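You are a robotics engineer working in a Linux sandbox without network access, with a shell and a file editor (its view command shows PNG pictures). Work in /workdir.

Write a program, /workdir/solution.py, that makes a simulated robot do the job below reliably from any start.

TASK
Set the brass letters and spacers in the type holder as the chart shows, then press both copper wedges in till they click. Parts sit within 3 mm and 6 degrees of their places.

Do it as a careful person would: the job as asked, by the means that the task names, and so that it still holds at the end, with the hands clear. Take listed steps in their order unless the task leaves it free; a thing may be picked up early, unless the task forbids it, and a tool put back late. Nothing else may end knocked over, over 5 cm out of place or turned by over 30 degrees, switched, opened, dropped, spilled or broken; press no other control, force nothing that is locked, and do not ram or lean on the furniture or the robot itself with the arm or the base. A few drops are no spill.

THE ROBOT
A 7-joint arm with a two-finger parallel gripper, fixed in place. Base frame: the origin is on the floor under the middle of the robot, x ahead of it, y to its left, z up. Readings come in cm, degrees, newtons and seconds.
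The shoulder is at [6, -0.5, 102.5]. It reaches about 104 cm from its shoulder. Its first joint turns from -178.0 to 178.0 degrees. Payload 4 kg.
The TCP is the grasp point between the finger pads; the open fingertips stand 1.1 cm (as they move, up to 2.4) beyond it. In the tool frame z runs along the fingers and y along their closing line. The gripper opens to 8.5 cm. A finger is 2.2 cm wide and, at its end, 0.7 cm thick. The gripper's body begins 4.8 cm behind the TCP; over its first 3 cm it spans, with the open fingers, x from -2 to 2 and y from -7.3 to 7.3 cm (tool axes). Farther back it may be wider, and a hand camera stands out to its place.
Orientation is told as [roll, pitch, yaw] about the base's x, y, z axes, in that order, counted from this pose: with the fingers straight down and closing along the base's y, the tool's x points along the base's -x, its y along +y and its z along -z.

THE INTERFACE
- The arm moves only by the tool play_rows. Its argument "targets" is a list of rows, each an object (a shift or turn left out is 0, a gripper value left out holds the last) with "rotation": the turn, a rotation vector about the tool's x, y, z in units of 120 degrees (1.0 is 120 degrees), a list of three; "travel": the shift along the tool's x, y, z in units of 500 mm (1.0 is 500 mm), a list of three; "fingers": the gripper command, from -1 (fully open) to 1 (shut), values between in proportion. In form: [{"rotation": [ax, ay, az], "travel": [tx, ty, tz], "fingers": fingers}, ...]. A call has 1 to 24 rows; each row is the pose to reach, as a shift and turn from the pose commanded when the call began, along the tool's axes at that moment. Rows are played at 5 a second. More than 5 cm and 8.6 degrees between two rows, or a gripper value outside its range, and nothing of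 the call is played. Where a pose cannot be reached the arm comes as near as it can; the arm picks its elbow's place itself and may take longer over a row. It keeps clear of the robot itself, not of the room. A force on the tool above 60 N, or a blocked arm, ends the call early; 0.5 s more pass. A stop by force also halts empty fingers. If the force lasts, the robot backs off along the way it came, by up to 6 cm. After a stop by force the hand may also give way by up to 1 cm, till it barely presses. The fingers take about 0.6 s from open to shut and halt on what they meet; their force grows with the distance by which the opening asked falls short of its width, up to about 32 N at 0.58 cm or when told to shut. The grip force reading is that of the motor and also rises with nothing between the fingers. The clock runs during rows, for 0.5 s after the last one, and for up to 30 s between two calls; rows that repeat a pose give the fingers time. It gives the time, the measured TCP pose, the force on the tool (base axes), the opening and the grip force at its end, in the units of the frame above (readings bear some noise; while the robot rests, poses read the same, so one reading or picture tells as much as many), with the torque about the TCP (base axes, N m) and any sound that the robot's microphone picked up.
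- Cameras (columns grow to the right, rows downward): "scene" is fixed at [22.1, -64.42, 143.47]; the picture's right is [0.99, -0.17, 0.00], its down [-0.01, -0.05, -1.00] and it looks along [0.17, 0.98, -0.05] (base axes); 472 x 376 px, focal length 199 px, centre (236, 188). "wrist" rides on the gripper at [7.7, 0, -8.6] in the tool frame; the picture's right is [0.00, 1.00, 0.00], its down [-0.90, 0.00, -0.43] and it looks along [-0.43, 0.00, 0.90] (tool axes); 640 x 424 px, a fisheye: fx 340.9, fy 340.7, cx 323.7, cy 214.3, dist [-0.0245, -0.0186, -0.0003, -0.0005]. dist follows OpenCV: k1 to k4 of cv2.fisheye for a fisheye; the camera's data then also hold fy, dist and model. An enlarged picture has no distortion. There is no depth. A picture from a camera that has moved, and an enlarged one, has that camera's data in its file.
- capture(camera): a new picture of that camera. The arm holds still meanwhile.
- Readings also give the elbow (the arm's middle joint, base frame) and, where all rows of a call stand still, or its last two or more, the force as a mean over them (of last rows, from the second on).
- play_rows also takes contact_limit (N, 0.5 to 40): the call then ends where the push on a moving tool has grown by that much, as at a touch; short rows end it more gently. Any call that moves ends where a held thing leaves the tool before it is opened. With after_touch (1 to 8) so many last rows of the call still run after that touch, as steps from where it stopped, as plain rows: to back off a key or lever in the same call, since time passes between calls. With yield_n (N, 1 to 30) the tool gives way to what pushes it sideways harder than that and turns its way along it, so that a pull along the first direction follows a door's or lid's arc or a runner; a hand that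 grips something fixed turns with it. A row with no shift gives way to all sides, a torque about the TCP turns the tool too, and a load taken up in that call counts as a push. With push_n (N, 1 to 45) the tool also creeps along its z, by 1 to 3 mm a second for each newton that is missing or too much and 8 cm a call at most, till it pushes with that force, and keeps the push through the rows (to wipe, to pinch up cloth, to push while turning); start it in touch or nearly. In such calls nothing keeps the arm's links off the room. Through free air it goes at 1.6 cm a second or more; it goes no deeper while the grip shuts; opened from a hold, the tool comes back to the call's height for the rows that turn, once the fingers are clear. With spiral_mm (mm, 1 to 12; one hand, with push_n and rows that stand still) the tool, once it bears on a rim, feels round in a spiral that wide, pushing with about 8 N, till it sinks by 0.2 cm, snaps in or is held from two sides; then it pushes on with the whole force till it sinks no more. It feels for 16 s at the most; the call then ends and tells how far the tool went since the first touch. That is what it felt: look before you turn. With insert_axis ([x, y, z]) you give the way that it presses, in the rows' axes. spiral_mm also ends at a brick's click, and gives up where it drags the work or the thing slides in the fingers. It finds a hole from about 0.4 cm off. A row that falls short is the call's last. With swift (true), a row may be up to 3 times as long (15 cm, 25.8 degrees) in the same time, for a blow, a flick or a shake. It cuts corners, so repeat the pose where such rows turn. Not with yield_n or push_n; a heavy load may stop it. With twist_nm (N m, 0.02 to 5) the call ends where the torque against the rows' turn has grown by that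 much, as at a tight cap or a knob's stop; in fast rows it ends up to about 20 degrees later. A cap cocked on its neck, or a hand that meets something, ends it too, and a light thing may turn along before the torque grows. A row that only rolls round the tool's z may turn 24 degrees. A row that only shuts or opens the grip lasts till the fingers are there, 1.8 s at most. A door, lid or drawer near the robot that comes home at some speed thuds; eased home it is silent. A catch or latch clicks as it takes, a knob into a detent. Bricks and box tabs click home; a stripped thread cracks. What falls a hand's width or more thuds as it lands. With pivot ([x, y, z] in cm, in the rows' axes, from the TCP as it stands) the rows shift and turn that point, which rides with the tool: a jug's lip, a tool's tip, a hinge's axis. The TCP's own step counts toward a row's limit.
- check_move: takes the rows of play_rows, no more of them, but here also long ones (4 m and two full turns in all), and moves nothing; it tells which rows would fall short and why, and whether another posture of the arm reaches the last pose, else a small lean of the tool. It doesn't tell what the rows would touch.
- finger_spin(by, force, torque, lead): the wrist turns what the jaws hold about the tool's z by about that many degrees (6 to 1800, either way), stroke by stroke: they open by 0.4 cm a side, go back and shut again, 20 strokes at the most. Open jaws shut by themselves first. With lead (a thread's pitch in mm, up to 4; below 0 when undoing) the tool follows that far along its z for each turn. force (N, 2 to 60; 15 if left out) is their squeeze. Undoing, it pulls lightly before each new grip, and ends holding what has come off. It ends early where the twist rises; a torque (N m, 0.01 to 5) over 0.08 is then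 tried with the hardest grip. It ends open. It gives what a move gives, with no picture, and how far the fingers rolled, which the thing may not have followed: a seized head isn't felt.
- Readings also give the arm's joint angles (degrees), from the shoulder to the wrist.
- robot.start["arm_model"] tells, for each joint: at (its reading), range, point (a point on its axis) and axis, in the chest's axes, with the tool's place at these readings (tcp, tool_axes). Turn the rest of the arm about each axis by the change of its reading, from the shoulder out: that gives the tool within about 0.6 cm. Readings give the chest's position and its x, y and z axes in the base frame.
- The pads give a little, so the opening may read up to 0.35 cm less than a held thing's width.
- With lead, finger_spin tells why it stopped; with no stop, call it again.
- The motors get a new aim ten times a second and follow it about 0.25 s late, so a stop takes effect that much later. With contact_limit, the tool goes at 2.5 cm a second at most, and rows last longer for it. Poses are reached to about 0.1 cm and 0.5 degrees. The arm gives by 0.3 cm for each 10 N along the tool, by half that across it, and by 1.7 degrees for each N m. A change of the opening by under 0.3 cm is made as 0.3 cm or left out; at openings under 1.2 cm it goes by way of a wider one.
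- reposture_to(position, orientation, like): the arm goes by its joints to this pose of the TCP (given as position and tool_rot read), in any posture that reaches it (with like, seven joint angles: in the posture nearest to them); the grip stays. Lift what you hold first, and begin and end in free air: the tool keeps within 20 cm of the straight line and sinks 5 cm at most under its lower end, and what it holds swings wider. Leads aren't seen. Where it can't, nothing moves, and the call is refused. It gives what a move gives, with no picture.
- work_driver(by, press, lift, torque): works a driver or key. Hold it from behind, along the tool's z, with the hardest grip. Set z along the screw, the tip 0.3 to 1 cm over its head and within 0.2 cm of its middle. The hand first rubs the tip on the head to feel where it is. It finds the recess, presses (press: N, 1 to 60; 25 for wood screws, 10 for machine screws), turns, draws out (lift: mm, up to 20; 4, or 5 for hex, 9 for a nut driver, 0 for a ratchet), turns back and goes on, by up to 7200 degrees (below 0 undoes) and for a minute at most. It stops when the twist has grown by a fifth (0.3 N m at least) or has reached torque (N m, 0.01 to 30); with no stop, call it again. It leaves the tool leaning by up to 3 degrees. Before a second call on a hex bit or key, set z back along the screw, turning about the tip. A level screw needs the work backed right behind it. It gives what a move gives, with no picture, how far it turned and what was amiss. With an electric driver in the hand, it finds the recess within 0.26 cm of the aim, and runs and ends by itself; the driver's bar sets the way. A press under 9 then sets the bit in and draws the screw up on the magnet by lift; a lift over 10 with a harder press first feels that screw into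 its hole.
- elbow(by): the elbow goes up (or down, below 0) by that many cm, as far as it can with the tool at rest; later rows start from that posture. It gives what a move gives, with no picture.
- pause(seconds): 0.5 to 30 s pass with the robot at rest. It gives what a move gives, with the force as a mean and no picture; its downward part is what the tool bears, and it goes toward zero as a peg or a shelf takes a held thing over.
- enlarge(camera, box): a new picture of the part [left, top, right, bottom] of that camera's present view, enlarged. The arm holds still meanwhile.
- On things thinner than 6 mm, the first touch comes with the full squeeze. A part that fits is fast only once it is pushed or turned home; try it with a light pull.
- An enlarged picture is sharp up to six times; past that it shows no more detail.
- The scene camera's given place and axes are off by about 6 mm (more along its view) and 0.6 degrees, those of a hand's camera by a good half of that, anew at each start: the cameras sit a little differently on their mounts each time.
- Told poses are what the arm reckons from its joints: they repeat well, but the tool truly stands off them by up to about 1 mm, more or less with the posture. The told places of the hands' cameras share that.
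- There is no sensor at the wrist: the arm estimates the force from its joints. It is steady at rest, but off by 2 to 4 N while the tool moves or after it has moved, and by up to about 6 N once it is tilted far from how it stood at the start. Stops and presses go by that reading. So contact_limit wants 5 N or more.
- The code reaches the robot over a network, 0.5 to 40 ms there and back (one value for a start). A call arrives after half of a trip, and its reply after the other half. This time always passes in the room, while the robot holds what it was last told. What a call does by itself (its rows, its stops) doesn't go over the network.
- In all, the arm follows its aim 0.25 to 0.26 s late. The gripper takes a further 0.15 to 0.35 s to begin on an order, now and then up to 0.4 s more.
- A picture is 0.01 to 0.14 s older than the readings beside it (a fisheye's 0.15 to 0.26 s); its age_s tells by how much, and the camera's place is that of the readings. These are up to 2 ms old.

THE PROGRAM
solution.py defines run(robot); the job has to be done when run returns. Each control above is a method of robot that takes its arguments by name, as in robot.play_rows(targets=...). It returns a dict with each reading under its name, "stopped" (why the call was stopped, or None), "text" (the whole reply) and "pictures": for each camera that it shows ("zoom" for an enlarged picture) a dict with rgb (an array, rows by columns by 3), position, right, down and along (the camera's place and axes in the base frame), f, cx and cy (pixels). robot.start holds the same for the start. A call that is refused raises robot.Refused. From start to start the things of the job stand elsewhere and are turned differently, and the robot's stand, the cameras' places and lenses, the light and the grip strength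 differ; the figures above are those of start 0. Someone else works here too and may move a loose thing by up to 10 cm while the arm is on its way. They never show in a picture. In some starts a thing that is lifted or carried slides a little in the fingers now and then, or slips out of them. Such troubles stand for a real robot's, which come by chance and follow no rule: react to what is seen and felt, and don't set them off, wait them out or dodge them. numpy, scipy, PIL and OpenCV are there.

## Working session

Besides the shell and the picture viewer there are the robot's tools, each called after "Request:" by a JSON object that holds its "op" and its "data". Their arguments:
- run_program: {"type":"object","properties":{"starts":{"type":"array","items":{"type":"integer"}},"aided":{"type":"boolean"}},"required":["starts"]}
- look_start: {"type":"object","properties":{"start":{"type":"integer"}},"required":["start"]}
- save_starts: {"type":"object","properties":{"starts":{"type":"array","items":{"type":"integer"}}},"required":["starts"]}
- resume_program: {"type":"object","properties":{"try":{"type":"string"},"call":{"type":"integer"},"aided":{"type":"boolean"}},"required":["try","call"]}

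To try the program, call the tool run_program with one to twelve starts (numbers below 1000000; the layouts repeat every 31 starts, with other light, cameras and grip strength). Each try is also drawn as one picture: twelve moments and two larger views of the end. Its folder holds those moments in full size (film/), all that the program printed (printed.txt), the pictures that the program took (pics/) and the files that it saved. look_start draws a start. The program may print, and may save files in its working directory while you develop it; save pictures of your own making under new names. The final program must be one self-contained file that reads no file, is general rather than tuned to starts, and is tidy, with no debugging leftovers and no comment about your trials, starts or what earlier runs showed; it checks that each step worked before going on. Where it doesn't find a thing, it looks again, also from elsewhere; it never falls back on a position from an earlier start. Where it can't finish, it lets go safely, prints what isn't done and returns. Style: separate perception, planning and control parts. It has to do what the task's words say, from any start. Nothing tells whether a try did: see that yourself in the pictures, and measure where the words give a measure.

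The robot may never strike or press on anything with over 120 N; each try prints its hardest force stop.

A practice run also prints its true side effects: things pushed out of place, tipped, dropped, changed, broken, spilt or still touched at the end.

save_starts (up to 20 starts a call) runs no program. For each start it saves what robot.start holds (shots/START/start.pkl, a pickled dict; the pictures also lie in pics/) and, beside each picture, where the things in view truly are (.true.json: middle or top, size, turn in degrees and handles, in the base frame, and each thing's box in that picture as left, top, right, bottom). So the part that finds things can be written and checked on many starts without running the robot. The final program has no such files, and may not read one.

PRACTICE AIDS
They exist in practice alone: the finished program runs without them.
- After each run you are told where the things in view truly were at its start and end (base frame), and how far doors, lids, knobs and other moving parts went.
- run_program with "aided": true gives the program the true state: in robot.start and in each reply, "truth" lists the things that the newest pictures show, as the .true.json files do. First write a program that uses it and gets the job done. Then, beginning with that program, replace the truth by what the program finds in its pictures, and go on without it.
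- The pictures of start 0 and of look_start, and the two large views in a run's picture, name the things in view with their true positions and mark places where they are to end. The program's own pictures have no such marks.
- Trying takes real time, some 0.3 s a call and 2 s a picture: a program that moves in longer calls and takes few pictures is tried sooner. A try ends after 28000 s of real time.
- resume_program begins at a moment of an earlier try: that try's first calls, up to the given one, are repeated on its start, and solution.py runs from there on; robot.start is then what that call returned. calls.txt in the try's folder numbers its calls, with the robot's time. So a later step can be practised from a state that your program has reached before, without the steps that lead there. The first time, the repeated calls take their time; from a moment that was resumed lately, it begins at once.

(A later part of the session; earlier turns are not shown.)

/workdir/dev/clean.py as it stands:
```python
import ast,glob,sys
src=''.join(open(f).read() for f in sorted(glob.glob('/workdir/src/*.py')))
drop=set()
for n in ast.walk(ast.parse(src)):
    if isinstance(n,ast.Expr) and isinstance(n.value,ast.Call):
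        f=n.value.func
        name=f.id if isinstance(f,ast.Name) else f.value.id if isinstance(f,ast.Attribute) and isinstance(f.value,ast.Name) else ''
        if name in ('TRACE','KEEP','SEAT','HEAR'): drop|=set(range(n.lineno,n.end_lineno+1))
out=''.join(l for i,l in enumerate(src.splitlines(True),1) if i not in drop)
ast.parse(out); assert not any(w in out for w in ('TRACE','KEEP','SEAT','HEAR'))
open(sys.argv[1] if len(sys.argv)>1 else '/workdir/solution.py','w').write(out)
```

View /workdir/runs/024_start14/film.png

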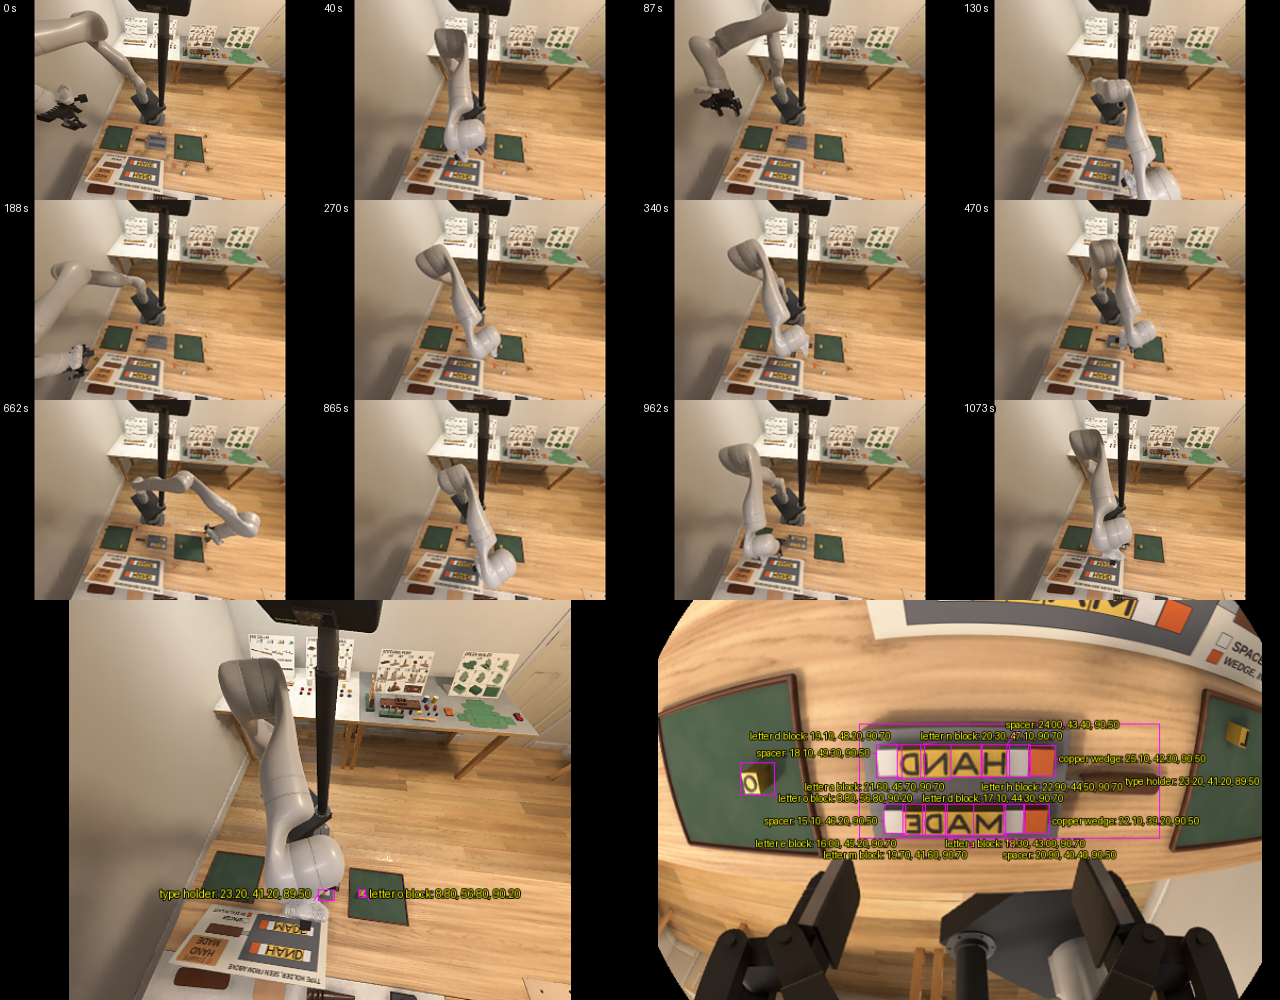

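```bash
cd /workdir && python3 dev/clean.py && python3 dev/lint.py solution.py && wc -l solution.py && grep -n "open(\|pickle\|import \|truth\|#" solution.py | head -40; grep -n -i "start [0-9]\|trial\|earlier run\|debug" solution.py | head; python3 -c "import solution"; rm -rf __pycache__; cp solution.py tmp/final_v1.py
```

```text
unused globals ['run']
unknown attrs ['Refused', 'capture', 'enlarge', 'equations', 'fun', 'neighbors', 'play_rows', 'reposture_to', 'simplices', 'start']
unused attrs []
2479 solution.py
6:import itertools
7:from dataclasses import dataclass, field
8:from functools import cached_property, lru_cache
10:import cv2
11:import numpy as np
12:from scipy.optimize import least_squares
13:from scipy.spatial import ConvexHull
14:from scipy.spatial.transform import Rotation
16:# ======================================================================================
17:# Models: geometry of the things and of the hand
18:# ======================================================================================
162:# A part's frame has its origin in the middle of the body, x along the row and z from foot to head.
282:# The holder's frame has its origin in the middle of the top face and x toward the handle.
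312:# The chart's frame has its origin in the middle of the grey drawing of the holder and y up the sheet.
385:# ======================================================================================
386:# Perception
387:# ======================================================================================
1105:# ======================================================================================
1106:# Planning
1107:# ======================================================================================
1632:# ======================================================================================
1633:# Control
1634:# ======================================================================================
1802:# ======================================================================================
1803:# The job
1804:# ======================================================================================
```

Request:
{"op": "run_program", "data": {"starts": [18,19,20,21,22,23,24,25,26,27,28,29]}}

```text
start 18: the program ran to its end; ended at 874 s after 526 calls; force stops 0; side effects: none; picture: runs/025_start18/film.png
truly, at the start (base frame, cm): type holder middle [30.2, 41.2, 89.5], turned -45.0 degrees; spacer middle [15.1, 75.0, 89.5], turned 91.0 degrees; letter d block middle [24.5, 68.4, 89.7], turned -170.0 degrees; letter n block middle [57.2, 20.7, 90.2], turned -78.0 degrees; letter a block middle [19.1, 66.5, 89.7], turned 132.0 degrees; letter h block middle [55.2, 14.0, 89.7], turned -141.0 degrees; spacer middle [25.2, 32.1, 89.5], turned -92.0 degrees; spacer middle [32.8, 28.0, 89.5], turned -67.0 degrees; letter e block middle [-0.8, 69.7, 89.7], turned -120.0 degrees; letter d block middle [39.6, 23.6, 90.2], turned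 -126.0 degrees; letter a block middle [42.3, 39.6, 89.7], turned 68.0 degrees; letter m block middle [29.1, 57.1, 89.7], turned -164.0 degrees; spacer middle [35.3, 46.4, 89.5], turned -6.0 degrees; copper wedge middle [15.2, 60.9, 89.8], turned 1.0 degrees; copper wedge middle [39.7, 30.2, 89.3], turned -61.0 degrees; letter o block middle [15.9, 56.8, 90.2], turned 133.0 degrees
truly, at the end (base frame, cm): type holder middle [30.2, 41.2, 89.5], turned -45.0 degrees; spacer middle [22.1, 46.2, 90.5], turned 135.0 degrees; letter d block middle [24.1, 44.2, 90.7], turned -45.0 degrees; letter n block middle [27.4, 47.1, 90.7], turned -45.0 degrees; letter a block middle [25.4, 43.0, 90.7], turned -45.0 degrees; letter h block middle [30.0, 44.5, 90.7], turned 135.0 degrees; spacer middle [28.0, 40.3, 90.5], turned 135.0 degrees; spacer middle [31.0, 43.4, 90.5], turned -45.0 degrees; letter e block middle [23.1, 45.2, 90.7], turned -45.0 degrees; letter d block middle [26.2, 48.3, 90.7], turned -45.0 degrees; letter a block middle [28.7, 45.7, 90.7], turned -45.0 degrees; letter m block middle [26.8, 41.6, 90.7], turned -45.0 degrees; spacer middle [25.2, 49.3, 90.5], turned -45.0 degrees; copper wedge middle [29.1, 39.2, 90.5], turned 135.0 degrees; copper wedge middle [32.2, 42.3, 90.5], turned -45.0 degrees; letter o block middle [15.9, 56.8, 90.2], turned 133.0 degrees
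truly, parts that move: gauge foot slides from 0 (shut) to 16 (open) mm: -0 at the start, -0 to -0 on the way, -0 at the end; gauge lift key slides from 0 (shut) to 16 (open) mm: -0 at the start, -0 to -0 on the way, -0 at the end
Both rows are set and both wedges have clicked.

start 19: the program ran to its end; ended at 895 s after 520 calls; force stops 0; side effects: none; picture: runs/025_start19/film.png
truly, at the start (base frame, cm): type holder middle [34.1, 30.2, 89.5], turned -44.0 degrees; spacer middle [26.6, 43.0, 89.5], turned 72.0 degrees; letter d block middle [28.4, 51.3, 89.7], turned 128.0 degrees; letter n block middle [48.6, 24.9, 89.7], turned 124.0 degrees; letter a block middle [21.2, 32.7, 89.7], turned -108.0 degrees; letter h block middle [47.2, 3.0, 89.7], turned 8.0 degrees; spacer middle [69.5, 16.7, 89.5], turned 74.0 degrees; spacer middle [48.4, 11.8, 90.0], turned 171.0 degrees; letter e block middle [25.1, 28.0, 89.7], turned 100.0 degrees; letter d block middle [60.1, 12.0, 90.2], turned -76.0 degrees; letter a block middle [34.2, 18.9, 89.7], turned 138.0 degrees; spacer middle [63.1, 7.6, 89.5], turned 8.0 degrees; copper wedge middle [27.5, 25.0, 89.3], turned -33.0 degrees; copper wedge middle [52.4, 7.7, 89.8], turned 63.0 degrees; setting chart middle [52.4, 35.8, 94.1], turned -45.0 degrees; letter l block middle [51.8, 20.1, 90.2], turned -49.0 degrees
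truly, at the end (base frame, cm): type holder middle [34.1, 30.2, 89.5], turned -44.0 degrees; spacer middle [28.9, 38.2, 90.5], turned -44.0 degrees; letter d block middle [29.9, 37.2, 90.7], turned -44.0 degrees; letter n block middle [31.1, 36.1, 90.7], turned 136.0 degrees; letter a block middle [32.5, 34.7, 90.7], turned -44.0 degrees; letter h block middle [33.8, 33.5, 90.7], turned -44.0 degrees; spacer middle [25.9, 35.1, 90.5], turned 136.0 degrees; spacer middle [34.9, 32.5, 90.5], turned 136.0 degrees; letter e block middle [26.9, 34.1, 90.7], turned -44.0 degrees; letter d block middle [27.9, 33.2, 90.7], turned -44.0 degrees; letter a block middle [29.2, 32.0, 90.7], turned -44.0 degrees; letter m block middle [30.6, 30.6, 90.7], turned -44.0 degrees; spacer middle [31.9, 29.3, 90.5], turned -44.0 degrees; copper wedge middle [36.0, 31.4, 90.5], turned -44.0 degrees; copper wedge middle [33.1, 28.3, 90.5], turned 136.0 degrees; letter o block middle [19.4, 46.2, 90.2], turned 133.0 degrees
truly, parts that move: gauge lift key slides from 0 (shut) to 16 (open) mm: -0 at the start, -0 to -0 on the way, -0 at the end; gauge foot slides from 0 (shut) to 16 (open) mm: -0 at the start, -0 to -0 on the way, -0 at the end; top drawer slides from 0 (shut) to 475 (open) mm: 0 at the start, 0 to 0 on the way, 0 at the end; second drawer slides from 0 (shut) to 475 (open) mm: 0 at the start, 0 to 0 on the way, 0 at the end; hot press switch turns from 0 (shut) to 50 (open) degrees: -0 at the start, -0 to -0 on the way, -0 at the end; hot stamping press ram slides from 0 (shut) to 65 (open) mm: -0 at the start, -0 to -0 on the way, -0 at the end; burnishing wheel turns from 0 (shut) to 360 (open) degrees: 0 at the start, 0 to 0 on the way, 0 at the end; burnisher switch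 turns from 0 (shut) to 50 (open) degrees: -0 at the start, -0 to -0 on the way, -0 at the end
Both rows are set and both wedges have clicked.

start 20: the program ran to its end; ended at 1029 s after 601 calls; force stops 0; side effects: none; picture: runs/025_start20/film.png
truly, at the start (base frame, cm): type holder middle [31.3, 42.7, 89.5], turned -58.0 degrees; letter d block middle [30.8, 60.4, 89.7], turned 36.0 degrees; letter n block middle [38.6, 18.5, 89.7], turned 58.0 degrees; letter a block middle [27.8, 62.9, 89.7], turned 87.0 degrees; spacer middle [51.3, 28.0, 90.0], turned 53.0 degrees; spacer middle [48.6, 24.7, 90.0], turned -138.0 degrees; letter d block middle [54.7, 21.7, 90.2], turned -89.0 degrees; letter m block middle [17.1, 40.5, 89.7], turned 153.0 degrees; spacer middle [64.4, 27.0, 89.5], turned 176.0 degrees; copper wedge middle [15.1, 45.0, 89.3], turned -29.0 degrees; copper wedge middle [54.6, 13.2, 89.3], turned -140.0 degrees; type tray middle [48.9, 23.5, 88.9], turned -45.0 degrees; letter l block middle [48.3, 30.8, 90.2], turned -49.0 degrees
truly, at the end (base frame, cm): type holder middle [29.4, 36.0, 89.5], turned -59.0 degrees; spacer middle [27.1, 35.7, 90.5], turned -60.0 degrees; letter d block middle [27.2, 43.9, 90.7], turned -59.0 degrees; letter n block middle [28.1, 42.4, 90.7], turned 121.0 degrees; letter a block middle [29.0, 40.8, 90.7], turned -59.0 degrees; letter h block middle [30.0, 39.3, 90.7], turned -59.0 degrees; spacer middle [30.8, 38.0, 90.5], turned -59.0 degrees; spacer middle [26.5, 45.1, 90.5], turned 121.0 degrees; letter e block middle [23.5, 41.7, 90.7], turned -59.0 degrees; letter d block middle [24.2, 40.5, 90.7], turned -59.0 degrees; letter a block middle [25.1, 39.0, 90.7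], turned -59.0 degrees; letter m block middle [26.2, 37.3, 90.7], turned -59.0 degrees; spacer middle [22.8, 42.9, 90.5], turned -59.0 degrees; copper wedge middle [31.6, 36.6, 90.5], turned 121.0 degrees; copper wedge middle [27.9, 34.4, 90.5], turned -59.0 degrees; letter o block middle [15.9, 56.8, 90.2], turned 133.0 degrees
truly, parts that move: gauge lift key slides from 0 (shut) to 16 (open) mm: -0 at the start, -0 to -0 on the way, -0 at the end; gauge foot slides from 0 (shut) to 16 (open) mm: -0 at the start, -0 to -0 on the way, -0 at the end; top drawer slides from 0 (shut) to 475 (open) mm: 0 at the start, 0 to 0 on the way, 0 at the end; lever punch ram slides from 0 (shut) to 36 (open) mm: -0 at the start, -0 to -0 on the way, -0 at the end; lever punch lever turns from 0 (shut) to 90 (open) degrees: -0 at the start, -0 to -0 on the way, -0 at the end; second drawer slides from 0 (shut) to 475 (open) mm: 0 at the start, 0 to 0 on the way, 0 at the end; hot stamping press ram slides from 0 (shut) to 65 (open) mm: -0 at the start, -0 to -0 on the way, -0 at the end; hot stamping press lever turns from 0 (shut) to 90 (open) degrees: -0 at the start, -0 to -0 on the way, -0 at the end
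Both rows are set and both wedges have clicked.

start 21: the program ran to its end; ended at 1093 s after 619 calls; force stops 0; side effects: none; picture: runs/025_start21/film.png
truly, at the start (base frame, cm): type holder middle [30.3, 34.1, 89.5], turned -45.0 degrees; spacer middle [8.8, 71.1, 89.5], turned -84.0 degrees; letter d block middle [20.6, 52.3, 90.2], turned -164.0 degrees; letter n block middle [66.0, 18.7, 89.7], turned 159.0 degrees; letter a block middle [19.2, 33.0, 89.7], turned 111.0 degrees; letter h block middle [43.0, 31.1, 89.7], turned 59.0 degrees; spacer middle [62.8, 15.5, 89.5], turned 161.0 degrees; spacer middle [47.0, 9.5, 90.0], turned 94.0 degrees; letter e block middle [5.7, 46.3, 89.7], turned -5.0 degrees; letter d block middle [28.8, 23.3, 89.7], turned -125.0 degrees; letter a block middle [2.2, 65.8, 89.7], turned 158.0 degrees; letter m block middle [14.6, 37.7, 89.7], turned 86.0 degrees; spacer middle [23.9, 28.3, 89.5], turned 60.0 degrees; copper wedge middle [10.9, 60.8, 89.8], turned -99.0 degrees; copper wedge middle [50.7, 2.3, 89.3], turned 37.0 degrees; letter o block middle [15.9, 49.7, 90.2], turned 133.0 degrees
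truly, at the end (base frame, cm): type holder middle [30.1, 34.2, 89.5], turned -45.0 degrees; spacer middle [22.0, 39.3, 90.5], turned -45.0 degrees; letter d block middle [26.2, 41.3, 90.7], turned -45.0 degrees; letter n block middle [27.3, 40.1, 90.7], turned -45.0 degrees; letter a block middle [28.6, 38.7, 90.7], turned -45.0 degrees; letter h block middle [29.9, 37.5, 90.7], turned -45.0 degrees; spacer middle [27.9, 33.4, 90.5], turned 134.0 degrees; spacer middle [30.9, 36.4, 90.5], turned 135.0 degrees; letter e block middle [23.0, 38.3, 90.7], turned -45.0 degrees; letter d block middle [24.0, 37.3, 90.7], turned -45.0 degrees; letter a block middle [25.2, 36.0, 90.7], turned -45.0 degrees; letter m block middle [26.7, 34.6, 90.7], turned -45.0 degrees; spacer middle [25.1, 42.3, 90.5], turned -45.0 degrees; copper wedge middle [32.1, 35.3, 90.5], turned 134.0 degrees; copper wedge middle [29.0, 32.2, 90.5], turned -45.0 degrees; letter o block middle [15.9, 49.7, 90.2], turned 133.0 degrees
truly, parts that move: gauge lift key slides from 0 (shut) to 16 (open) mm: -0 at the start, -0 to -0 on the way, -0 at the end
Both rows are set and both wedges have clicked.

start 22: the program ran to its end; ended at 885 s after 518 calls; force stops 0; side effects: none; picture: runs/025_start22/film.png
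truly, at the start (base frame, cm): type holder middle [37.3, 34.1, 89.5], turned -45.0 degrees; letter d block middle [22.0, 39.6, 89.7], turned -171.0 degrees; letter n block middle [33.8, 27.3, 89.7], turned -161.0 degrees; letter a block middle [29.5, 31.4, 89.7], turned -178.0 degrees; letter h block middle [39.5, 18.3, 89.7], turned -27.0 degrees; spacer middle [58.5, 3.3, 89.5], turned 121.0 degrees; spacer middle [56.4, 11.3, 90.0], turned -167.0 degrees; letter e block middle [20.7, 46.0, 90.2], turned -115.0 degrees; letter d block middle [72.0, 19.0, 89.7], turned 153.0 degrees; spacer middle [38.1, 22.6, 89.5], turned 24.0 degrees; copper wedge middle [30.4, 47.6, 89.3], turned 52.0 degrees; copper wedge middle [50.2, 32.0, 89.3], turned 139.0 degrees; type tray middle [56.0, 16.4, 88.9], turned -45.0 degrees; letter l block middle [55.4, 23.7, 90.2], turned -49.0 degrees; setting chart middle [56.1, 39.2, 94.1], turned -45.0 degrees
truly, at the end (base frame, cm): type holder middle [37.3, 34.1, 89.5], turned -45.0 degrees; spacer middle [29.2, 39.2, 90.5], turned 135.0 degrees; letter d block middle [33.3, 41.2, 90.7], turned -45.0 degrees; letter n block middle [34.4, 40.0, 90.7], turned 135.0 degrees; letter a block middle [35.8, 38.7, 90.7], turned -45.0 degrees; letter h block middle [37.1, 37.4, 90.7], turned -45.0 degrees; spacer middle [35.1, 33.3, 90.5], turned 134.0 degrees; spacer middle [38.1, 36.3, 90.5], turned 135.0 degrees; letter e block middle [30.2, 38.2, 90.7], turned -45.0 degrees; letter d block middle [31.2, 37.2, 90.7], turned -45.0 degrees; letter a block middle [32.4, 35.9, 90.7], turned -45.0 degrees; letter m block middle [33.9, 34.5, 90.7], turned -46.0 degrees; spacer middle [32.3, 42.2, 90.5], turned -45.0 degrees; copper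 wedge middle [39.2, 35.2, 90.5], turned 135.0 degrees; copper wedge middle [36.2, 32.2, 90.5], turned -45.0 degrees; letter o block middle [22.7, 51.4, 90.2], turned 137.0 degrees
truly, parts that move: gauge lift key slides from 0 (shut) to 16 (open) mm: -0 at the start, -0 to -0 on the way, -0 at the end; top drawer slides from 0 (shut) to 475 (open) mm: 0 at the start, 0 to 0 on the way, 0 at the end; burnishing wheel turns from 0 (shut) to 360 (open) degrees: 0 at the start, 0 to 0 on the way, 0 at the end; burnisher switch turns from 0 (shut) to 50 (open) degrees: -0 at the start, -0 to -0 on the way, -0 at the end; lever punch ram slides from 0 (shut) to 36 (open) mm: -0 at the start, -0 to -0 on the way, -0 at the end; second drawer slides from 0 (shut) to 475 (open) mm: 0 at the start, 0 to 0 on the way, 0 at the end; lever punch lever turns from 0 (shut) to 90 (open) degrees: -0 at the start, -0 to -0 on the way, -0 at the end; gauge foot slides from 0 (shut) to 16 (open) mm: -0 at the start, -0 to -0 on the way, -0 at the end
Both rows are set and both wedges have clicked.

start 23: the program ran to its end; ended at 890 s after 531 calls; force stops 0; side effects: none; picture: runs/025_start23/film.png
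truly, at the start (base frame, cm): type holder middle [33.8, 44.7, 89.5], turned -45.0 degrees; spacer middle [17.2, 56.1, 90.0], turned -122.0 degrees; letter d block middle [33.6, 64.5, 89.7], turned -130.0 degrees; letter n block middle [37.7, 30.4, 89.7], turned -25.0 degrees; letter a block middle [11.1, 53.3, 89.7], turned 80.0 degrees; letter h block middle [56.9, 25.0, 90.2], turned 147.0 degrees; spacer middle [67.6, 27.8, 89.5], turned 84.0 degrees; spacer middle [44.7, 36.5, 89.5], turned -67.0 degrees; letter e block middle [30.6, 59.6, 89.7], turned -138.0 degrees; letter d block middle [42.5, 22.0, 89.7], turned -67.0 degrees; letter a block middle [15.8, 66.5, 90.2], turned 117.0 degrees; letter m block middle [3.1, 63.2, 89.7], turned -30.0 degrees; spacer middle [38.3, 49.8, 89.5], turned 22.0 degrees; copper wedge middle [7.1, 65.8, 89.8], turned -149.0 degrees; copper wedge middle [43.0, 27.8, 89.8], turned -176.0 degrees; type tray middle [52.5, 27.0, 88.9], turned -45.0 degrees
truly, at the end (base frame, cm): type holder middle [33.8, 44.7, 89.5], turned -45.0 degrees; spacer middle [31.6, 43.9, 90.5], turned 135.0 degrees; letter d block middle [29.8, 51.8, 90.7], turned -45.0 degrees; letter n block middle [30.9, 50.6, 90.7], turned -45.0 degrees; letter a block middle [32.3, 49.3, 90.7], turned -45.0 degrees; letter h block middle [33.6, 48.0, 90.7], turned 135.0 degrees; spacer middle [25.7, 49.8, 90.5], turned 135.0 degrees; spacer middle [28.7, 52.8, 90.5], turned -45.0 degrees; letter e block middle [26.7, 48.8, 90.7], turned -45.0 degrees; letter d block middle [27.7, 47.8, 90.7], turned -45.0 degrees; letter a block middle [28.9, 46.6, 90.7], turned -45.0 degrees; letter m block middle [30.4, 45.1, 90.7], turned -45.0 degrees; spacer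 middle [34.6, 46.9, 90.5], turned -45.0 degrees; copper wedge middle [32.7, 42.8, 90.5], turned 135.0 degrees; copper wedge middle [35.7, 45.8, 90.5], turned -45.0 degrees; letter o block middle [20.5, 60.3, 90.2], turned 134.0 degrees
Both rows are set and both wedges have clicked.

start 24: the program ran to its end; ended at 926 s after 549 calls; force stops 0; side effects: none; picture: runs/025_start24/film.png
truly, at the start (base frame, cm): type holder middle [20.9, 41.0, 89.5], turned -39.0 degrees; spacer middle [22.3, 51.8, 89.5], turned -133.0 degrees; letter d block middle [-9.0, 65.5, 89.7], turned 67.0 degrees; letter n block middle [37.6, 28.6, 90.2], turned -21.0 degrees; letter a block middle [13.5, 72.0, 89.7], turned 140.0 degrees; letter h block middle [57.3, 25.8, 89.7], turned 126.0 degrees; spacer middle [33.7, 16.6, 89.5], turned -13.0 degrees; spacer middle [36.6, 13.5, 89.5], turned 36.0 degrees; letter e block middle [-4.9, 56.8, 89.7], turned -33.0 degrees; letter d block middle [45.9, 9.7, 89.7], turned -48.0 degrees; letter a block middle [-13.2, 67.5, 89.7], turned 87.0 degrees; letter m block middle [19.7, 62.8, 89.7], turned -163.0 degrees; spacer middle [48.9, 12.6, 89.5], turned 163.0 degrees; copper wedge middle [-2.6, 54.4, 89.3], turned 45.0 degrees; copper wedge middle [44.7, 26.1, 89.8], turned -85.0 degrees; type tray middle [41.9, 23.5, 88.9], turned -45.0 degrees
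truly, at the end (base frame, cm): type holder middle [20.9, 41.0, 89.5], turned -39.0 degrees; spacer middle [14.9, 48.5, 90.5], turned 141.0 degrees; letter d block middle [16.0, 47.6, 90.7], turned -39.0 degrees; letter n block middle [17.4, 46.6, 90.7], turned -39.0 degrees; letter a block middle [18.8, 45.4, 90.7], turned -39.0 degrees; letter h block middle [20.2, 44.3, 90.7], turned 141.0 degrees; spacer middle [12.3, 45.1, 90.5], turned -39.0 degrees; spacer middle [21.4, 43.3, 90.5], turned -39.0 degrees; letter e block middle [13.3, 44.2, 90.7], turned -39.0 degrees; letter d block middle [14.4, 43.4, 90.7], turned -39.0 degrees; letter a block middle [15.8, 42.3, 90.7], turned -39.0 degrees; letter m block middle [17.4, 41.0, 90.7], turned -39.0 degrees; spacer middle [18.7, 39.9, 90.5], turned 141.0 degrees; copper wedge middle [22.6, 42.3, 90.5], turned 141.0 degrees; copper wedge middle [20.0, 39.0, 90.5], turned 142.0 degrees; letter o block middle [8.8, 56.8, 90.2], turned 133.0 degrees
truly, parts that move: gauge foot slides from 0 (shut) to 16 (open) mm: -0 at the start, -0 to -0 on the way, -0 at the end
Both rows are set and both wedges have clicked.

start 25: the program ran to its end; ended at 1170 s after 680 calls; force stops 0; side effects: none; picture: runs/025_start25/film.png
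truly, at the start (base frame, cm): type holder middle [28.5, 38.4, 89.5], turned -50.0 degrees; spacer middle [27.7, 60.9, 89.5], turned 109.0 degrees; letter d block middle [30.9, 63.1, 89.7], turned -43.0 degrees; letter n block middle [60.3, 17.5, 89.7], turned -11.0 degrees; letter a block middle [4.9, 53.2, 89.7], turned 129.0 degrees; letter h block middle [54.7, 13.6, 89.7], turned -144.0 degrees; spacer middle [34.2, 45.8, 89.5], turned -71.0 degrees; spacer middle [64.3, 24.0, 89.5], turned 21.0 degrees; letter e block middle [17.9, 75.8, 89.7], turned 31.0 degrees; letter d block middle [45.0, 20.9, 90.2], turned -70.0 degrees; letter a block middle [26.9, 54.4, 89.7], turned 15.0 degrees; letter m block middle [-6.0, 66.3, 89.7], turned 69.0 degrees; spacer middle [53.0, 20.5, 90.0], turned 139.0 degrees; copper wedge middle [7.3, 75.8, 89.3], turned -109.0 degrees; copper wedge middle [34.7, 23.0, 89.3], turned -41.0 degrees; letter l block middle [48.3, 30.8, 90.2], turned -49.0 degrees
truly, at the end (base frame, cm): type holder middle [28.5, 38.4, 89.5], turned -50.0 degrees; spacer middle [29.5, 40.6, 90.5], turned 130.0 degrees; letter d block middle [25.0, 45.8, 90.7], turned -50.0 degrees; letter n block middle [26.1, 44.5, 90.7], turned -50.0 degrees; letter a block middle [23.7, 40.7, 90.7], turned -50.0 degrees; letter h block middle [28.5, 41.7, 90.7], turned -50.0 degrees; spacer middle [24.1, 46.9, 90.5], turned -50.0 degrees; spacer middle [26.2, 37.8, 90.5], turned -50.0 degrees; letter e block middle [21.7, 43.1, 90.7], turned -50.0 degrees; letter d block middle [22.6, 42.0, 90.7], turned -50.0 degrees; letter a block middle [27.3, 43.1, 90.7], turned -50.0 degrees; letter m block middle [25.0, 39.1, 90.7], turned -50.0 degrees; spacer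 middle [20.8, 44.1, 90.5], turned 130.0 degrees; copper wedge middle [27.2, 36.6, 90.5], turned 130.0 degrees; copper wedge middle [30.5, 39.4, 90.5], turned -50.0 degrees; letter o block middle [15.9, 56.8, 90.2], turned 133.0 degrees
Both rows are set and both wedges have clicked.

start 26: the program ran to its end; ended at 851 s after 501 calls; force stops 0; side effects: none; picture: runs/025_start26/film.png
truly, at the start (base frame, cm): type holder middle [33.8, 30.6, 89.5], turned -45.0 degrees; spacer middle [3.7, 62.1, 89.5], turned -8.0 degrees; letter d block middle [23.3, 47.7, 90.2], turned 132.0 degrees; letter n block middle [37.6, 16.1, 89.7], turned 141.0 degrees; letter a block middle [16.2, 42.0, 90.2], turned -75.0 degrees; letter h block middle [47.4, 26.8, 89.7], turned 43.0 degrees; spacer middle [20.0, 34.5, 89.5], turned -119.0 degrees; spacer middle [54.0, 3.7, 90.0], turned -65.0 degrees; letter e block middle [30.9, 47.0, 89.7], turned -25.0 degrees; letter d block middle [60.6, 12.5, 90.2], turned -178.0 degrees; letter a block middle [27.3, 57.0, 89.7], turned 2.0 degrees; letter m block middle [25.5, 26.7, 89.7], turned -51.0 degrees; spacer middle [56.7, 0.6, 89.5], turned -74.0 degrees; copper wedge middle [24.5, 42.2, 89.3], turned -171.0 degrees; copper wedge middle [68.9, 17.9, 89.3], turned 140.0 degrees; letter o block middle [18.4, 47.3, 90.2], turned 130.0 degrees
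truly, at the end (base frame, cm): type holder middle [33.8, 30.6, 89.5], turned -45.0 degrees; spacer middle [25.7, 35.7, 90.5], turned -45.0 degrees; letter d block middle [29.8, 37.7, 90.7], turned -45.0 degrees; letter n block middle [30.9, 36.5, 90.7], turned 135.0 degrees; letter a block middle [32.2, 35.1, 90.7], turned -45.0 degrees; letter h block middle [33.5, 33.9, 90.7], turned -45.0 degrees; spacer middle [28.7, 38.7, 90.5], turned 135.0 degrees; spacer middle [34.6, 32.8, 90.5], turned -45.0 degrees; letter e block middle [26.7, 34.7, 90.7], turned -45.0 degrees; letter d block middle [27.7, 33.7, 90.7], turned -45.0 degrees; letter a block middle [28.9, 32.5, 90.7], turned -45.0 degrees; letter m block middle [30.3, 31.0, 90.7], turned -45.0 degrees; spacer middle [31.6, 29.8, 90.5], turned -45.0 degrees; copper wedge middle [35.7, 31.7, 90.5], turned 135.0 degrees; copper wedge middle [32.7, 28.6, 90.5], turned -45.0 degrees; letter o block middle [18.4, 47.3, 90.2], turned 130.0 degrees
Both rows are set and both wedges have clicked.

start 27: the program ran to its end; ended at 893 s after 535 calls; force stops 0; side effects: none; picture: runs/025_start27/film.png
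truly, at the start (base frame, cm): type holder middle [42.4, 29.7, 89.5], turned 126.0 degrees; spacer middle [29.0, 58.2, 89.5], turned -46.0 degrees; letter d block middle [40.9, 49.8, 89.7], turned 114.0 degrees; letter n block middle [57.4, 12.3, 90.2], turned -79.0 degrees; letter a block middle [35.1, 56.0, 89.7], turned -40.0 degrees; letter h block middle [57.1, 1.9, 89.7], turned -118.0 degrees; spacer middle [59.0, 7.7, 90.0], turned 112.0 degrees; spacer middle [44.1, 15.2, 89.5], turned 107.0 degrees; letter e block middle [12.6, 47.0, 89.7], turned 31.0 degrees; letter d block middle [74.4, 15.1, 89.7], turned -21.0 degrees; letter a block middle [30.7, 38.1, 89.7], turned 56.0 degrees; letter m block middle [35.1, 43.1, 89.7], turned -153.0 degrees; spacer middle [52.0, 16.1, 90.0], turned -125.0 degrees; copper wedge middle [26.8, 35.1, 89.3], turned 106.0 degrees; copper wedge middle [34.6, 23.3, 89.3], turned 13.0 degrees; type tray middle [59.5, 12.9, 88.9], turned -45.0 degrees
truly, at the end (base frame, cm): type holder middle [42.5, 29.7, 89.5], turned 126.0 degrees; spacer middle [44.8, 30.1, 90.5], turned -54.0 degrees; letter d block middle [45.3, 22.1, 90.7], turned 126.0 degrees; letter n block middle [44.4, 23.4, 90.7], turned -54.0 degrees; letter a block middle [47.0, 27.1, 90.7], turned 126.0 degrees; letter h block middle [42.2, 26.4, 90.7], turned -54.0 degrees; spacer middle [49.7, 23.4, 90.5], turned 126.0 degrees; spacer middle [46.2, 20.9, 90.5], turned 126.0 degrees; letter e block middle [48.9, 24.5, 90.7], turned 126.0 degrees; letter d block middle [48.0, 25.7, 90.7], turned 126.0 degrees; letter a block middle [43.3, 24.9, 90.7], turned 126.0 degrees; letter m block middle [45.8, 28.7, 90.7], turned 126.0 degrees; spacer middle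 [41.3, 27.6, 90.5], turned -54.0 degrees; copper wedge middle [43.9, 31.4, 90.5], turned 126.0 degrees; copper wedge middle [40.4, 28.9, 90.5], turned -54.0 degrees; letter l block middle [58.9, 20.2, 90.2], turned -49.0 degrees
truly, parts that move: gauge lift key slides from 0 (shut) to 16 (open) mm: -0 at the start, -0 to -0 on the way, -0 at the end; gauge foot slides from 0 (shut) to 16 (open) mm: -0 at the start, -0 to -0 on the way, -0 at the end; top drawer slides from 0 (shut) to 475 (open) mm: 0 at the start, 0 to 0 on the way, 0 at the end
Both rows are set and both wedges have clicked.

start 28: the program ran to its end; ended at 1170 s after 652 calls; force stops 0; side effects: none; picture: runs/025_start28/film.png
truly, at the start (base frame, cm): type holder middle [32.9, 49.3, 89.5], turned -48.0 degrees; spacer middle [18.2, 82.5, 89.5], turned 112.0 degrees; letter d block middle [1.4, 77.9, 89.7], turned -86.0 degrees; letter n block middle [48.0, 16.4, 89.7], turned 165.0 degrees; letter a block middle [25.8, 73.7, 89.7], turned -104.0 degrees; letter h block middle [38.7, 25.3, 89.7], turned 12.0 degrees; spacer middle [34.9, 34.4, 89.5], turned 144.0 degrees; spacer middle [42.7, 32.1, 90.0], turned 142.0 degrees; letter e block middle [6.2, 82.0, 89.7], turned -51.0 degrees; letter d block middle [32.6, 39.0, 89.7], turned 79.0 degrees; letter a block middle [5.0, 61.2, 89.7], turned 70.0 degrees; letter m block middle [1.0, 63.7, 89.7], turned 141.0 degrees; copper wedge middle [21.9, 48.8, 89.3], turned 50.0 degrees; copper wedge middle [44.4, 20.2, 89.3], turned -53.0 degrees; type tray middle [48.9, 30.6, 88.9], turned -45.0 degrees; letter l block middle [48.3, 37.8, 90.2], turned -49.0 degrees
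truly, at the end (base frame, cm): type holder middle [32.9, 49.3, 89.5], turned -47.0 degrees; spacer middle [25.1, 54.7, 90.5], turned 133.0 degrees; letter d block middle [27.0, 52.6, 90.7], turned -47.0 degrees; letter n block middle [30.3, 55.3, 90.7], turned 133.0 degrees; letter a block middle [31.6, 53.9, 90.7], turned -47.0 degrees; letter h block middle [32.8, 52.6, 90.7], turned -47.0 degrees; spacer middle [28.2, 57.6, 90.5], turned 133.0 degrees; spacer middle [30.7, 48.6, 90.5], turned 133.0 degrees; letter e block middle [26.0, 53.7, 90.7], turned -47.0 degrees; letter d block middle [29.2, 56.5, 90.7], turned -47.0 degrees; letter a block middle [28.1, 51.4, 90.7], turned -47.0 degrees; letter m block middle [29.5, 49.9, 90.7], turned -47.0 degrees; spacer middle [33.9, 51.5, 90.5], turned 133.0 degrees; copper wedge middle [34.9, 50.3, 90.5], turned 133.0 degrees; copper wedge middle [31.7, 47.4, 90.5], turned -48.0 degrees; setting chart middle [49.1, 53.3, 94.1], turned -45.0 degrees
truly, parts that move: gauge lift key slides from 0 (shut) to 16 (open) mm: -0 at the start, -0 to -0 on the way, -0 at the end; gauge foot slides from 0 (shut) to 16 (open) mm: -0 at the start, -0 to -0 on the way, -0 at the end; top drawer slides from 0 (shut) to 475 (open) mm: 0 at the start, 0 to 0 on the way, 0 at the end; lever punch ram slides from 0 (shut) to 36 (open) mm: -0 at the start, -0 to -0 on the way, -0 at the end; lever punch lever turns from 0 (shut) to 90 (open) degrees: -0 at the start, -0 to -0 on the way, -0 at the end; hot press switch turns from 0 (shut) to 50 (open) degrees: -0 at the start, -0 to -0 on the way, -0 at the end; temperature dial turns from 0 (shut) to 120 (open) degrees: 0 at the start, 0 to 0 on the way, 0 at the end; hot stamping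 press ram slides from 0 (shut) to 65 (open) mm: -0 at the start, -0 to -0 on the way, -0 at the end
Both rows are set and both wedges have clicked.

start 29: the program ran to its end; ended at 958 s after 567 calls; force stops 0; side effects: none; picture: runs/025_start29/film.png
truly, at the start (base frame, cm): type holder middle [40.9, 44.7, 89.5], turned -45.0 degrees; spacer middle [37.5, 58.5, 89.5], turned 54.0 degrees; letter d block middle [25.8, 66.8, 90.2], turned -122.0 degrees; letter n block middle [55.2, 29.1, 90.2], turned -20.0 degrees; letter a block middle [32.5, 74.4, 89.7], turned -79.0 degrees; spacer middle [40.8, 35.2, 89.5], turned -122.0 degrees; spacer middle [57.3, 14.3, 89.5], turned -163.0 degrees; letter e block middle [17.0, 69.2, 90.2], turned -147.0 degrees; letter a block middle [16.7, 54.6, 89.7], turned 89.0 degrees; letter m block middle [17.5, 78.4, 89.7], turned -179.0 degrees; spacer middle [30.2, 42.5, 89.5], turned -160.0 degrees; copper wedge middle [36.2, 64.3, 89.3], turned -89.0 degrees; letter o block middle [26.5, 60.3, 90.2], turned 133.0 degrees; type tray middle [22.4, 64.1, 88.9], turned -45.0 degrees
truly, at the end (base frame, cm): type holder middle [40.9, 44.7, 89.5], turned -45.0 degrees; spacer middle [41.7, 46.9, 90.5], turned -45.0 degrees; letter d block middle [36.8, 51.8, 90.7], turned -45.0 degrees; letter n block middle [38.0, 50.6, 90.7], turned -45.0 degrees; letter a block middle [35.9, 46.6, 90.7], turned -45.0 degrees; letter h block middle [40.6, 48.0, 90.7], turned -45.0 degrees; spacer middle [32.8, 49.8, 90.5], turned 135.0 degrees; spacer middle [38.6, 43.9, 90.5], turned 135.0 degrees; letter e block middle [33.7, 48.8, 90.7], turned -45.0 degrees; letter d block middle [34.8, 47.8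, 90.7], turned -45.0 degrees; letter a block middle [39.3, 49.3, 90.7], turned -45.0 degrees; letter m block middle [37.4, 45.1, 90.7], turned -45.0 degrees; spacer middle [35.8, 52.9, 90.5], turned 135.0 degrees; copper wedge middle [42.8, 45.8, 90.5], turned 135.0 degrees; copper wedge middle [39.7, 42.8, 90.5], turned 135.0 degrees; letter o block middle [26.5, 60.3, 90.2], turned 133.0 degrees
truly, parts that move: hot stamping press ram slides from 0 (shut) to 65 (open) mm: -0 at the start, -0 to -0 on the way, -0 at the end; gauge lift key slides from 0 (shut) to 16 (open) mm: -0 at the start, -0 to -0 on the way, -0 at the end; gauge foot slides from 0 (shut) to 16 (open) mm: -0 at the start, -0 to -0 on the way, -0 at the end; top drawer slides from 0 (shut) to 475 (open) mm: 0 at the start, 0 to 0 on the way, 0 at the end; second drawer slides from 0 (shut) to 475 (open) mm: 0 at the start, 0 to 0 on the way, 0 at the end; lever punch ram slides from 0 (shut) to 36 (open) mm: -0 at the start, -0 to -0 on the way, -0 at the end; hot press switch turns from 0 (shut) to 50 (open) degrees: -0 at the start, -0 to -0 on the way, -0 at the end; burnishing wheel turns from 0 (shut) to 360 (open) degrees: 0 at the start, 0 to 0 on the way, 0 at the end
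Both rows are set and both wedges have clicked.
```

```bash
cd /workdir && cat > tmp/ends.txt <<'E'
18 30.2 41.2 -45|s 22.1 46.2 135|D 24.1 44.2 -45|N 27.4 47.1 -45|A 25.4 43.0 -45|H 30.0 44.5 135|s 28.0 40.3 135|s 31.0 43.4 -45|E 23.1 45.2 -45|D 26.2 48.3 -45|A 28.7 45.7 -45|M 26.8 41.6 -45|s 25.2 49.3 -45|w 29.1 39.2 135|w 32.2 42.3 -45
19 34.1 30.2 -44|s 28.9 38.2 -44|D 29.9 37.2 -44|N 31.1 36.1 136|A 32.5 34.7 -44|H 33.8 33.5 -44|s 25.9 35.1 136|s 34.9 32.5 136|E 26.9 34.1 -44|D 27.9 33.2 -44|A 29.2 32.0 -44|M 30.6 30.6 -44|s 31.9 29.3 -44|w 36.0 31.4 -44|w 33.1 28.3 136
20 29.4 36.0 -59|s 27.1 35.7 -60|D 27.2 43.9 -59|N 28.1 42.4 121|A 29.0 40.8 -59|H 30.0 39.3 -59|s 30.8 38.0 -59|s 26.5 45.1 121|E 23.5 41.7 -59|D 24.2 40.5 -59|A 25.1 39.0 -59|M 26.2 37.3 -59|s 22.8 42.9 -59|w 31.6 36.6 121|w 27.9 34.4 -59
21 30.1 34.2 -45|s 22.0 39.3 -45|D 26.2 41.3 -45|N 27.3 40.1 -45|A 28.6 38.7 -45|H 29.9 37.5 -45|s 27.9 33.4 134|s 30.9 36.4 135|E 23.0 38.3 -45|D 24.0 37.3 -45|A 25.2 36.0 -45|M 26.7 34.6 -45|s 25.1 42.3 -45|w 32.1 35.3 134|w 29.0 32.2 -45
22 37.3 34.1 -45|s 29.2 39.2 135|D 33.3 41.2 -45|N 34.4 40.0 135|A 35.8 38.7 -45|H 37.1 37.4 -45|s 35.1 33.3 134|s 38.1 36.3 135|E 30.2 38.2 -45|D 31.2 37.2 -45|A 32.4 35.9 -45|M 33.9 34.5 -46|s 32.3 42.2 -45|w 39.2 35.2 135|w 36.2 32.2 -45
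23 33.8 44.7 -45|s 31.6 43.9 135|D 29.8 51.8 -45|N 30.9 50.6 -45|A 32.3 49.3 -45|H 33.6 48.0 135|s 25.7 49.8 135|s 28.7 52.8 -45|E 26.7 48.8 -45|D 27.7 47.8 -45|A 28.9 46.6 -45|M 30.4 45.1 -45|s 34.6 46.9 -45|w 32.7 42.8 135|w 35.7 45.8 -45
24 20.9 41.0 -39|s 14.9 48.5 141|D 16.0 47.6 -39|N 17.4 46.6 -39|A 18.8 45.4 -39|H 20.2 44.3 141|s 12.3 45.1 -39|s 21.4 43.3 -39|E 13.3 44.2 -39|D 14.4 43.4 -39|A 15.8 42.3 -39|M 17.4 41.0 -39|s 18.7 39.9 141|w 22.6 42.3 141|w 20.0 39.0 142
25 28.5 38.4 -50|s 29.5 40.6 130|D 25.0 45.8 -50|N 26.1 44.5 -50|A 23.7 40.7 -50|H 28.5 41.7 -50|s 24.1 46.9 -50|s 26.2 37.8 -50|E 21.7 43.1 -50|D 22.6 42.0 -50|A 27.3 43.1 -50|M 25.0 39.1 -50|s 20.8 44.1 130|w 27.2 36.6 130|w 30.5 39.4 -50
26 33.8 30.6 -45|s 25.7 35.7 -45|D 29.8 37.7 -45|N 30.9 36.5 135|A 32.2 35.1 -45|H 33.5 33.9 -45|s 28.7 38.7 135|s 34.6 32.8 -45|E 26.7 34.7 -45|D 27.7 33.7 -45|A 28.9 32.5 -45|M 30.3 31.0 -45|s 31.6 29.8 -45|w 35.7 31.7 135|w 32.7 28.6 -45
27 42.5 29.7 126|s 44.8 30.1 -54|D 45.3 22.1 126|N 44.4 23.4 -54|A 47.0 27.1 126|H 42.2 26.4 -54|s 49.7 23.4 126|s 46.2 20.9 126|E 48.9 24.5 126|D 48.0 25.7 126|A 43.3 24.9 126|M 45.8 28.7 126|s 41.3 27.6 -54|w 43.9 31.4 126|w 40.4 28.9 -54
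28 32.9 49.3 -47|s 25.1 54.7 133|D 27.0 52.6 -47|N 30.3 55.3 133|A 31.6 53.9 -47|H 32.8 52.6 -47|s 28.2 57.6 133|s 30.7 48.6 133|E 26.0 53.7 -47|D 29.2 56.5 -47|A 28.1 51.4 -47|M 29.5 49.9 -47|s 33.9 51.5 133|w 34.9 50.3 133|w 31.7 47.4 -48
29 40.9 44.7 -45|s 41.7 46.9 -45|D 36.8 51.8 -45|N 38.0 50.6 -45|A 35.9 46.6 -45|H 40.6 48.0 -45|s 32.8 49.8 135|s 38.6 43.9 135|E 33.7 48.8 -45|D 34.8 47.8 -45|A 39.3 49.3 -45|M 37.4 45.1 -45|s 35.8 52.9 135|w 42.8 45.8 135|w 39.7 42.8 135
E
cat > dev/measure.py <<'E'
import numpy as np,sys
W=dict(s=1.4,w=1.6,A=1.95,D=1.5,E=1.35,H=1.65,M=2.1,N=1.8); slots=[]
for row,y in (('sDNAHsw',2.1525),('sEDAMsw',-2.1525)):
    e=-5.715
    for k in row: slots.append((k,e+W[k]/2,y)); e+=W[k]
for line in open(sys.argv[1]):
    h,*P=line.strip().split('|'); n,x,y,a=map(float,h.split()); c,s=np.cos(np.radians(a)),np.sin(np.radians(a)); used=set(); dm=am=0
    for p in P:
        k,px,py,pa=p.split(); dx,dy=float(px)-x,float(py)-y; l=np.array([c*dx+s*dy+4.25,-s*dx+c*dy])
        d,i=min((np.hypot(*(l-sl[1:])),i) for i,sl in enumerate(slots) if sl[0]==k); used.add(i)
        per=180 if k in 'swHN' else 360; dm=max(dm,d); am=max(am,abs((float(pa)-a+per/2)%per-per/2))
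    print(int(n),'slots',len(used),'worst mm %.1f'%(dm*10),'worst deg',am)
E
python3 dev/measure.py tmp/ends.txt; sed -n 1,6p runs/025_start25/calls.txt | cut -c1-200; cat runs/025_start*/calls.txt | sed 's/[0-9.]\+//g' | sort | uniq -c | sort -rn | head -12; ls runs/025_start25/pics | wc -l
```

```text
18 slots 14 worst mm 1.1 worst deg 0
19 slots 14 worst mm 1.1 worst deg 0
20 slots 14 worst mm 0.9 worst deg 1.0
21 slots 14 worst mm 1.2 worst deg 1.0
22 slots 14 worst mm 0.8 worst deg 1.0
23 slots 14 worst mm 0.8 worst deg 0
24 slots 14 worst mm 1.8 worst deg 1.0
25 slots 14 worst mm 1.3 worst deg 0
26 slots 14 worst mm 1.1 worst deg 0
27 slots 14 worst mm 0.8 worst deg 0
28 slots 14 worst mm 1.3 worst deg 1.0
29 slots 14 worst mm 1.5 worst deg 0
1 7.7 s reposture_to
2 7.7 s capture
3 11.4 s play_rows
4 11.4 s enlarge
5 12.6 s play_rows
6 16.9 s reposture_to
   4995   s play_rows
   1256   s enlarge
    488   s capture
     60   s reposture_to
336
```

View /workdir/runs/025_start27/film.png

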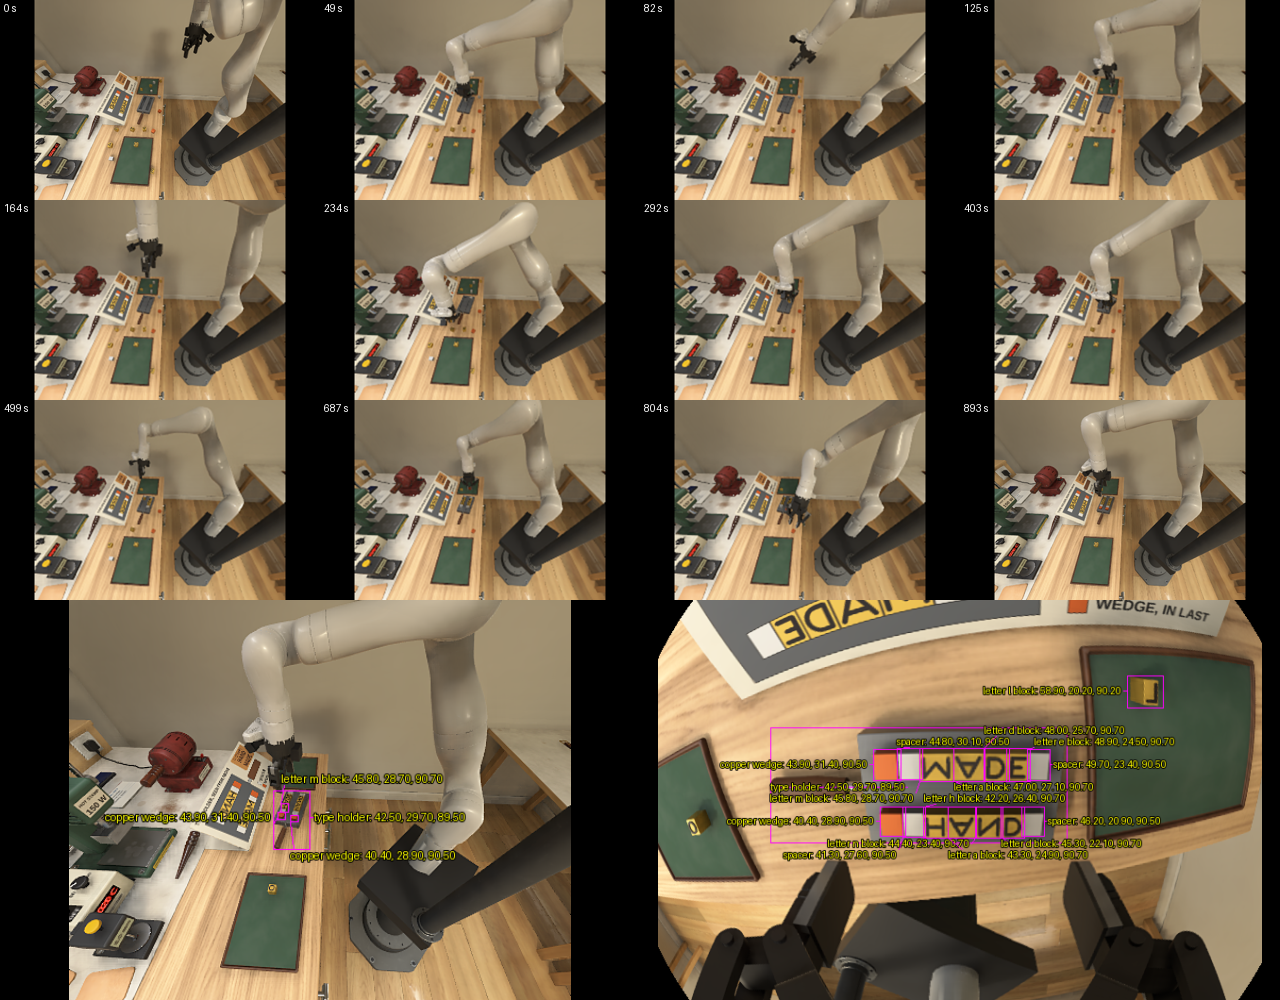

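```bash
cd /workdir && ls runs/025_start27/pics | head -26 | tr '\n' ' '; echo; cat runs/025_start27/pics/$(ls runs/025_start27/pics | grep json | sed -n 5p) | cut -c1-600; echo; grep -c "capture\|enlarge" runs/025_start27/calls.txt; ls runs/025_start27/pics/*.png | wc -l; ls runs/025_start27/pics/*.json | wc -l
```

```text
000_scene.json 000_scene.png 000_wrist.json 000_wrist.png 003_wrist.json 003_wrist.png 005_zoom.json 005_zoom.png 011_zoom.json 011_zoom.png 013_zoom.json 013_zoom.png 016_zoom.json 016_zoom.png 018_zoom.json 018_zoom.png 021_zoom.json 021_zoom.png 023_zoom.json 023_zoom.png 026_zoom.json 026_zoom.png 037_wrist.json 037_wrist.png 038_zoom.json 038_zoom.png 
{"position": [35.2, 29.14, 111.09], "right": [0.2751, 0.9615, -0.0021], "down": [0.8652, -0.2466, 0.4364], "along": [0.4191, -0.1219, -0.8997], "f": 550.7, "cx": 321.6, "cy": 320.4, "age_s": 0.222}

133
135
135
```

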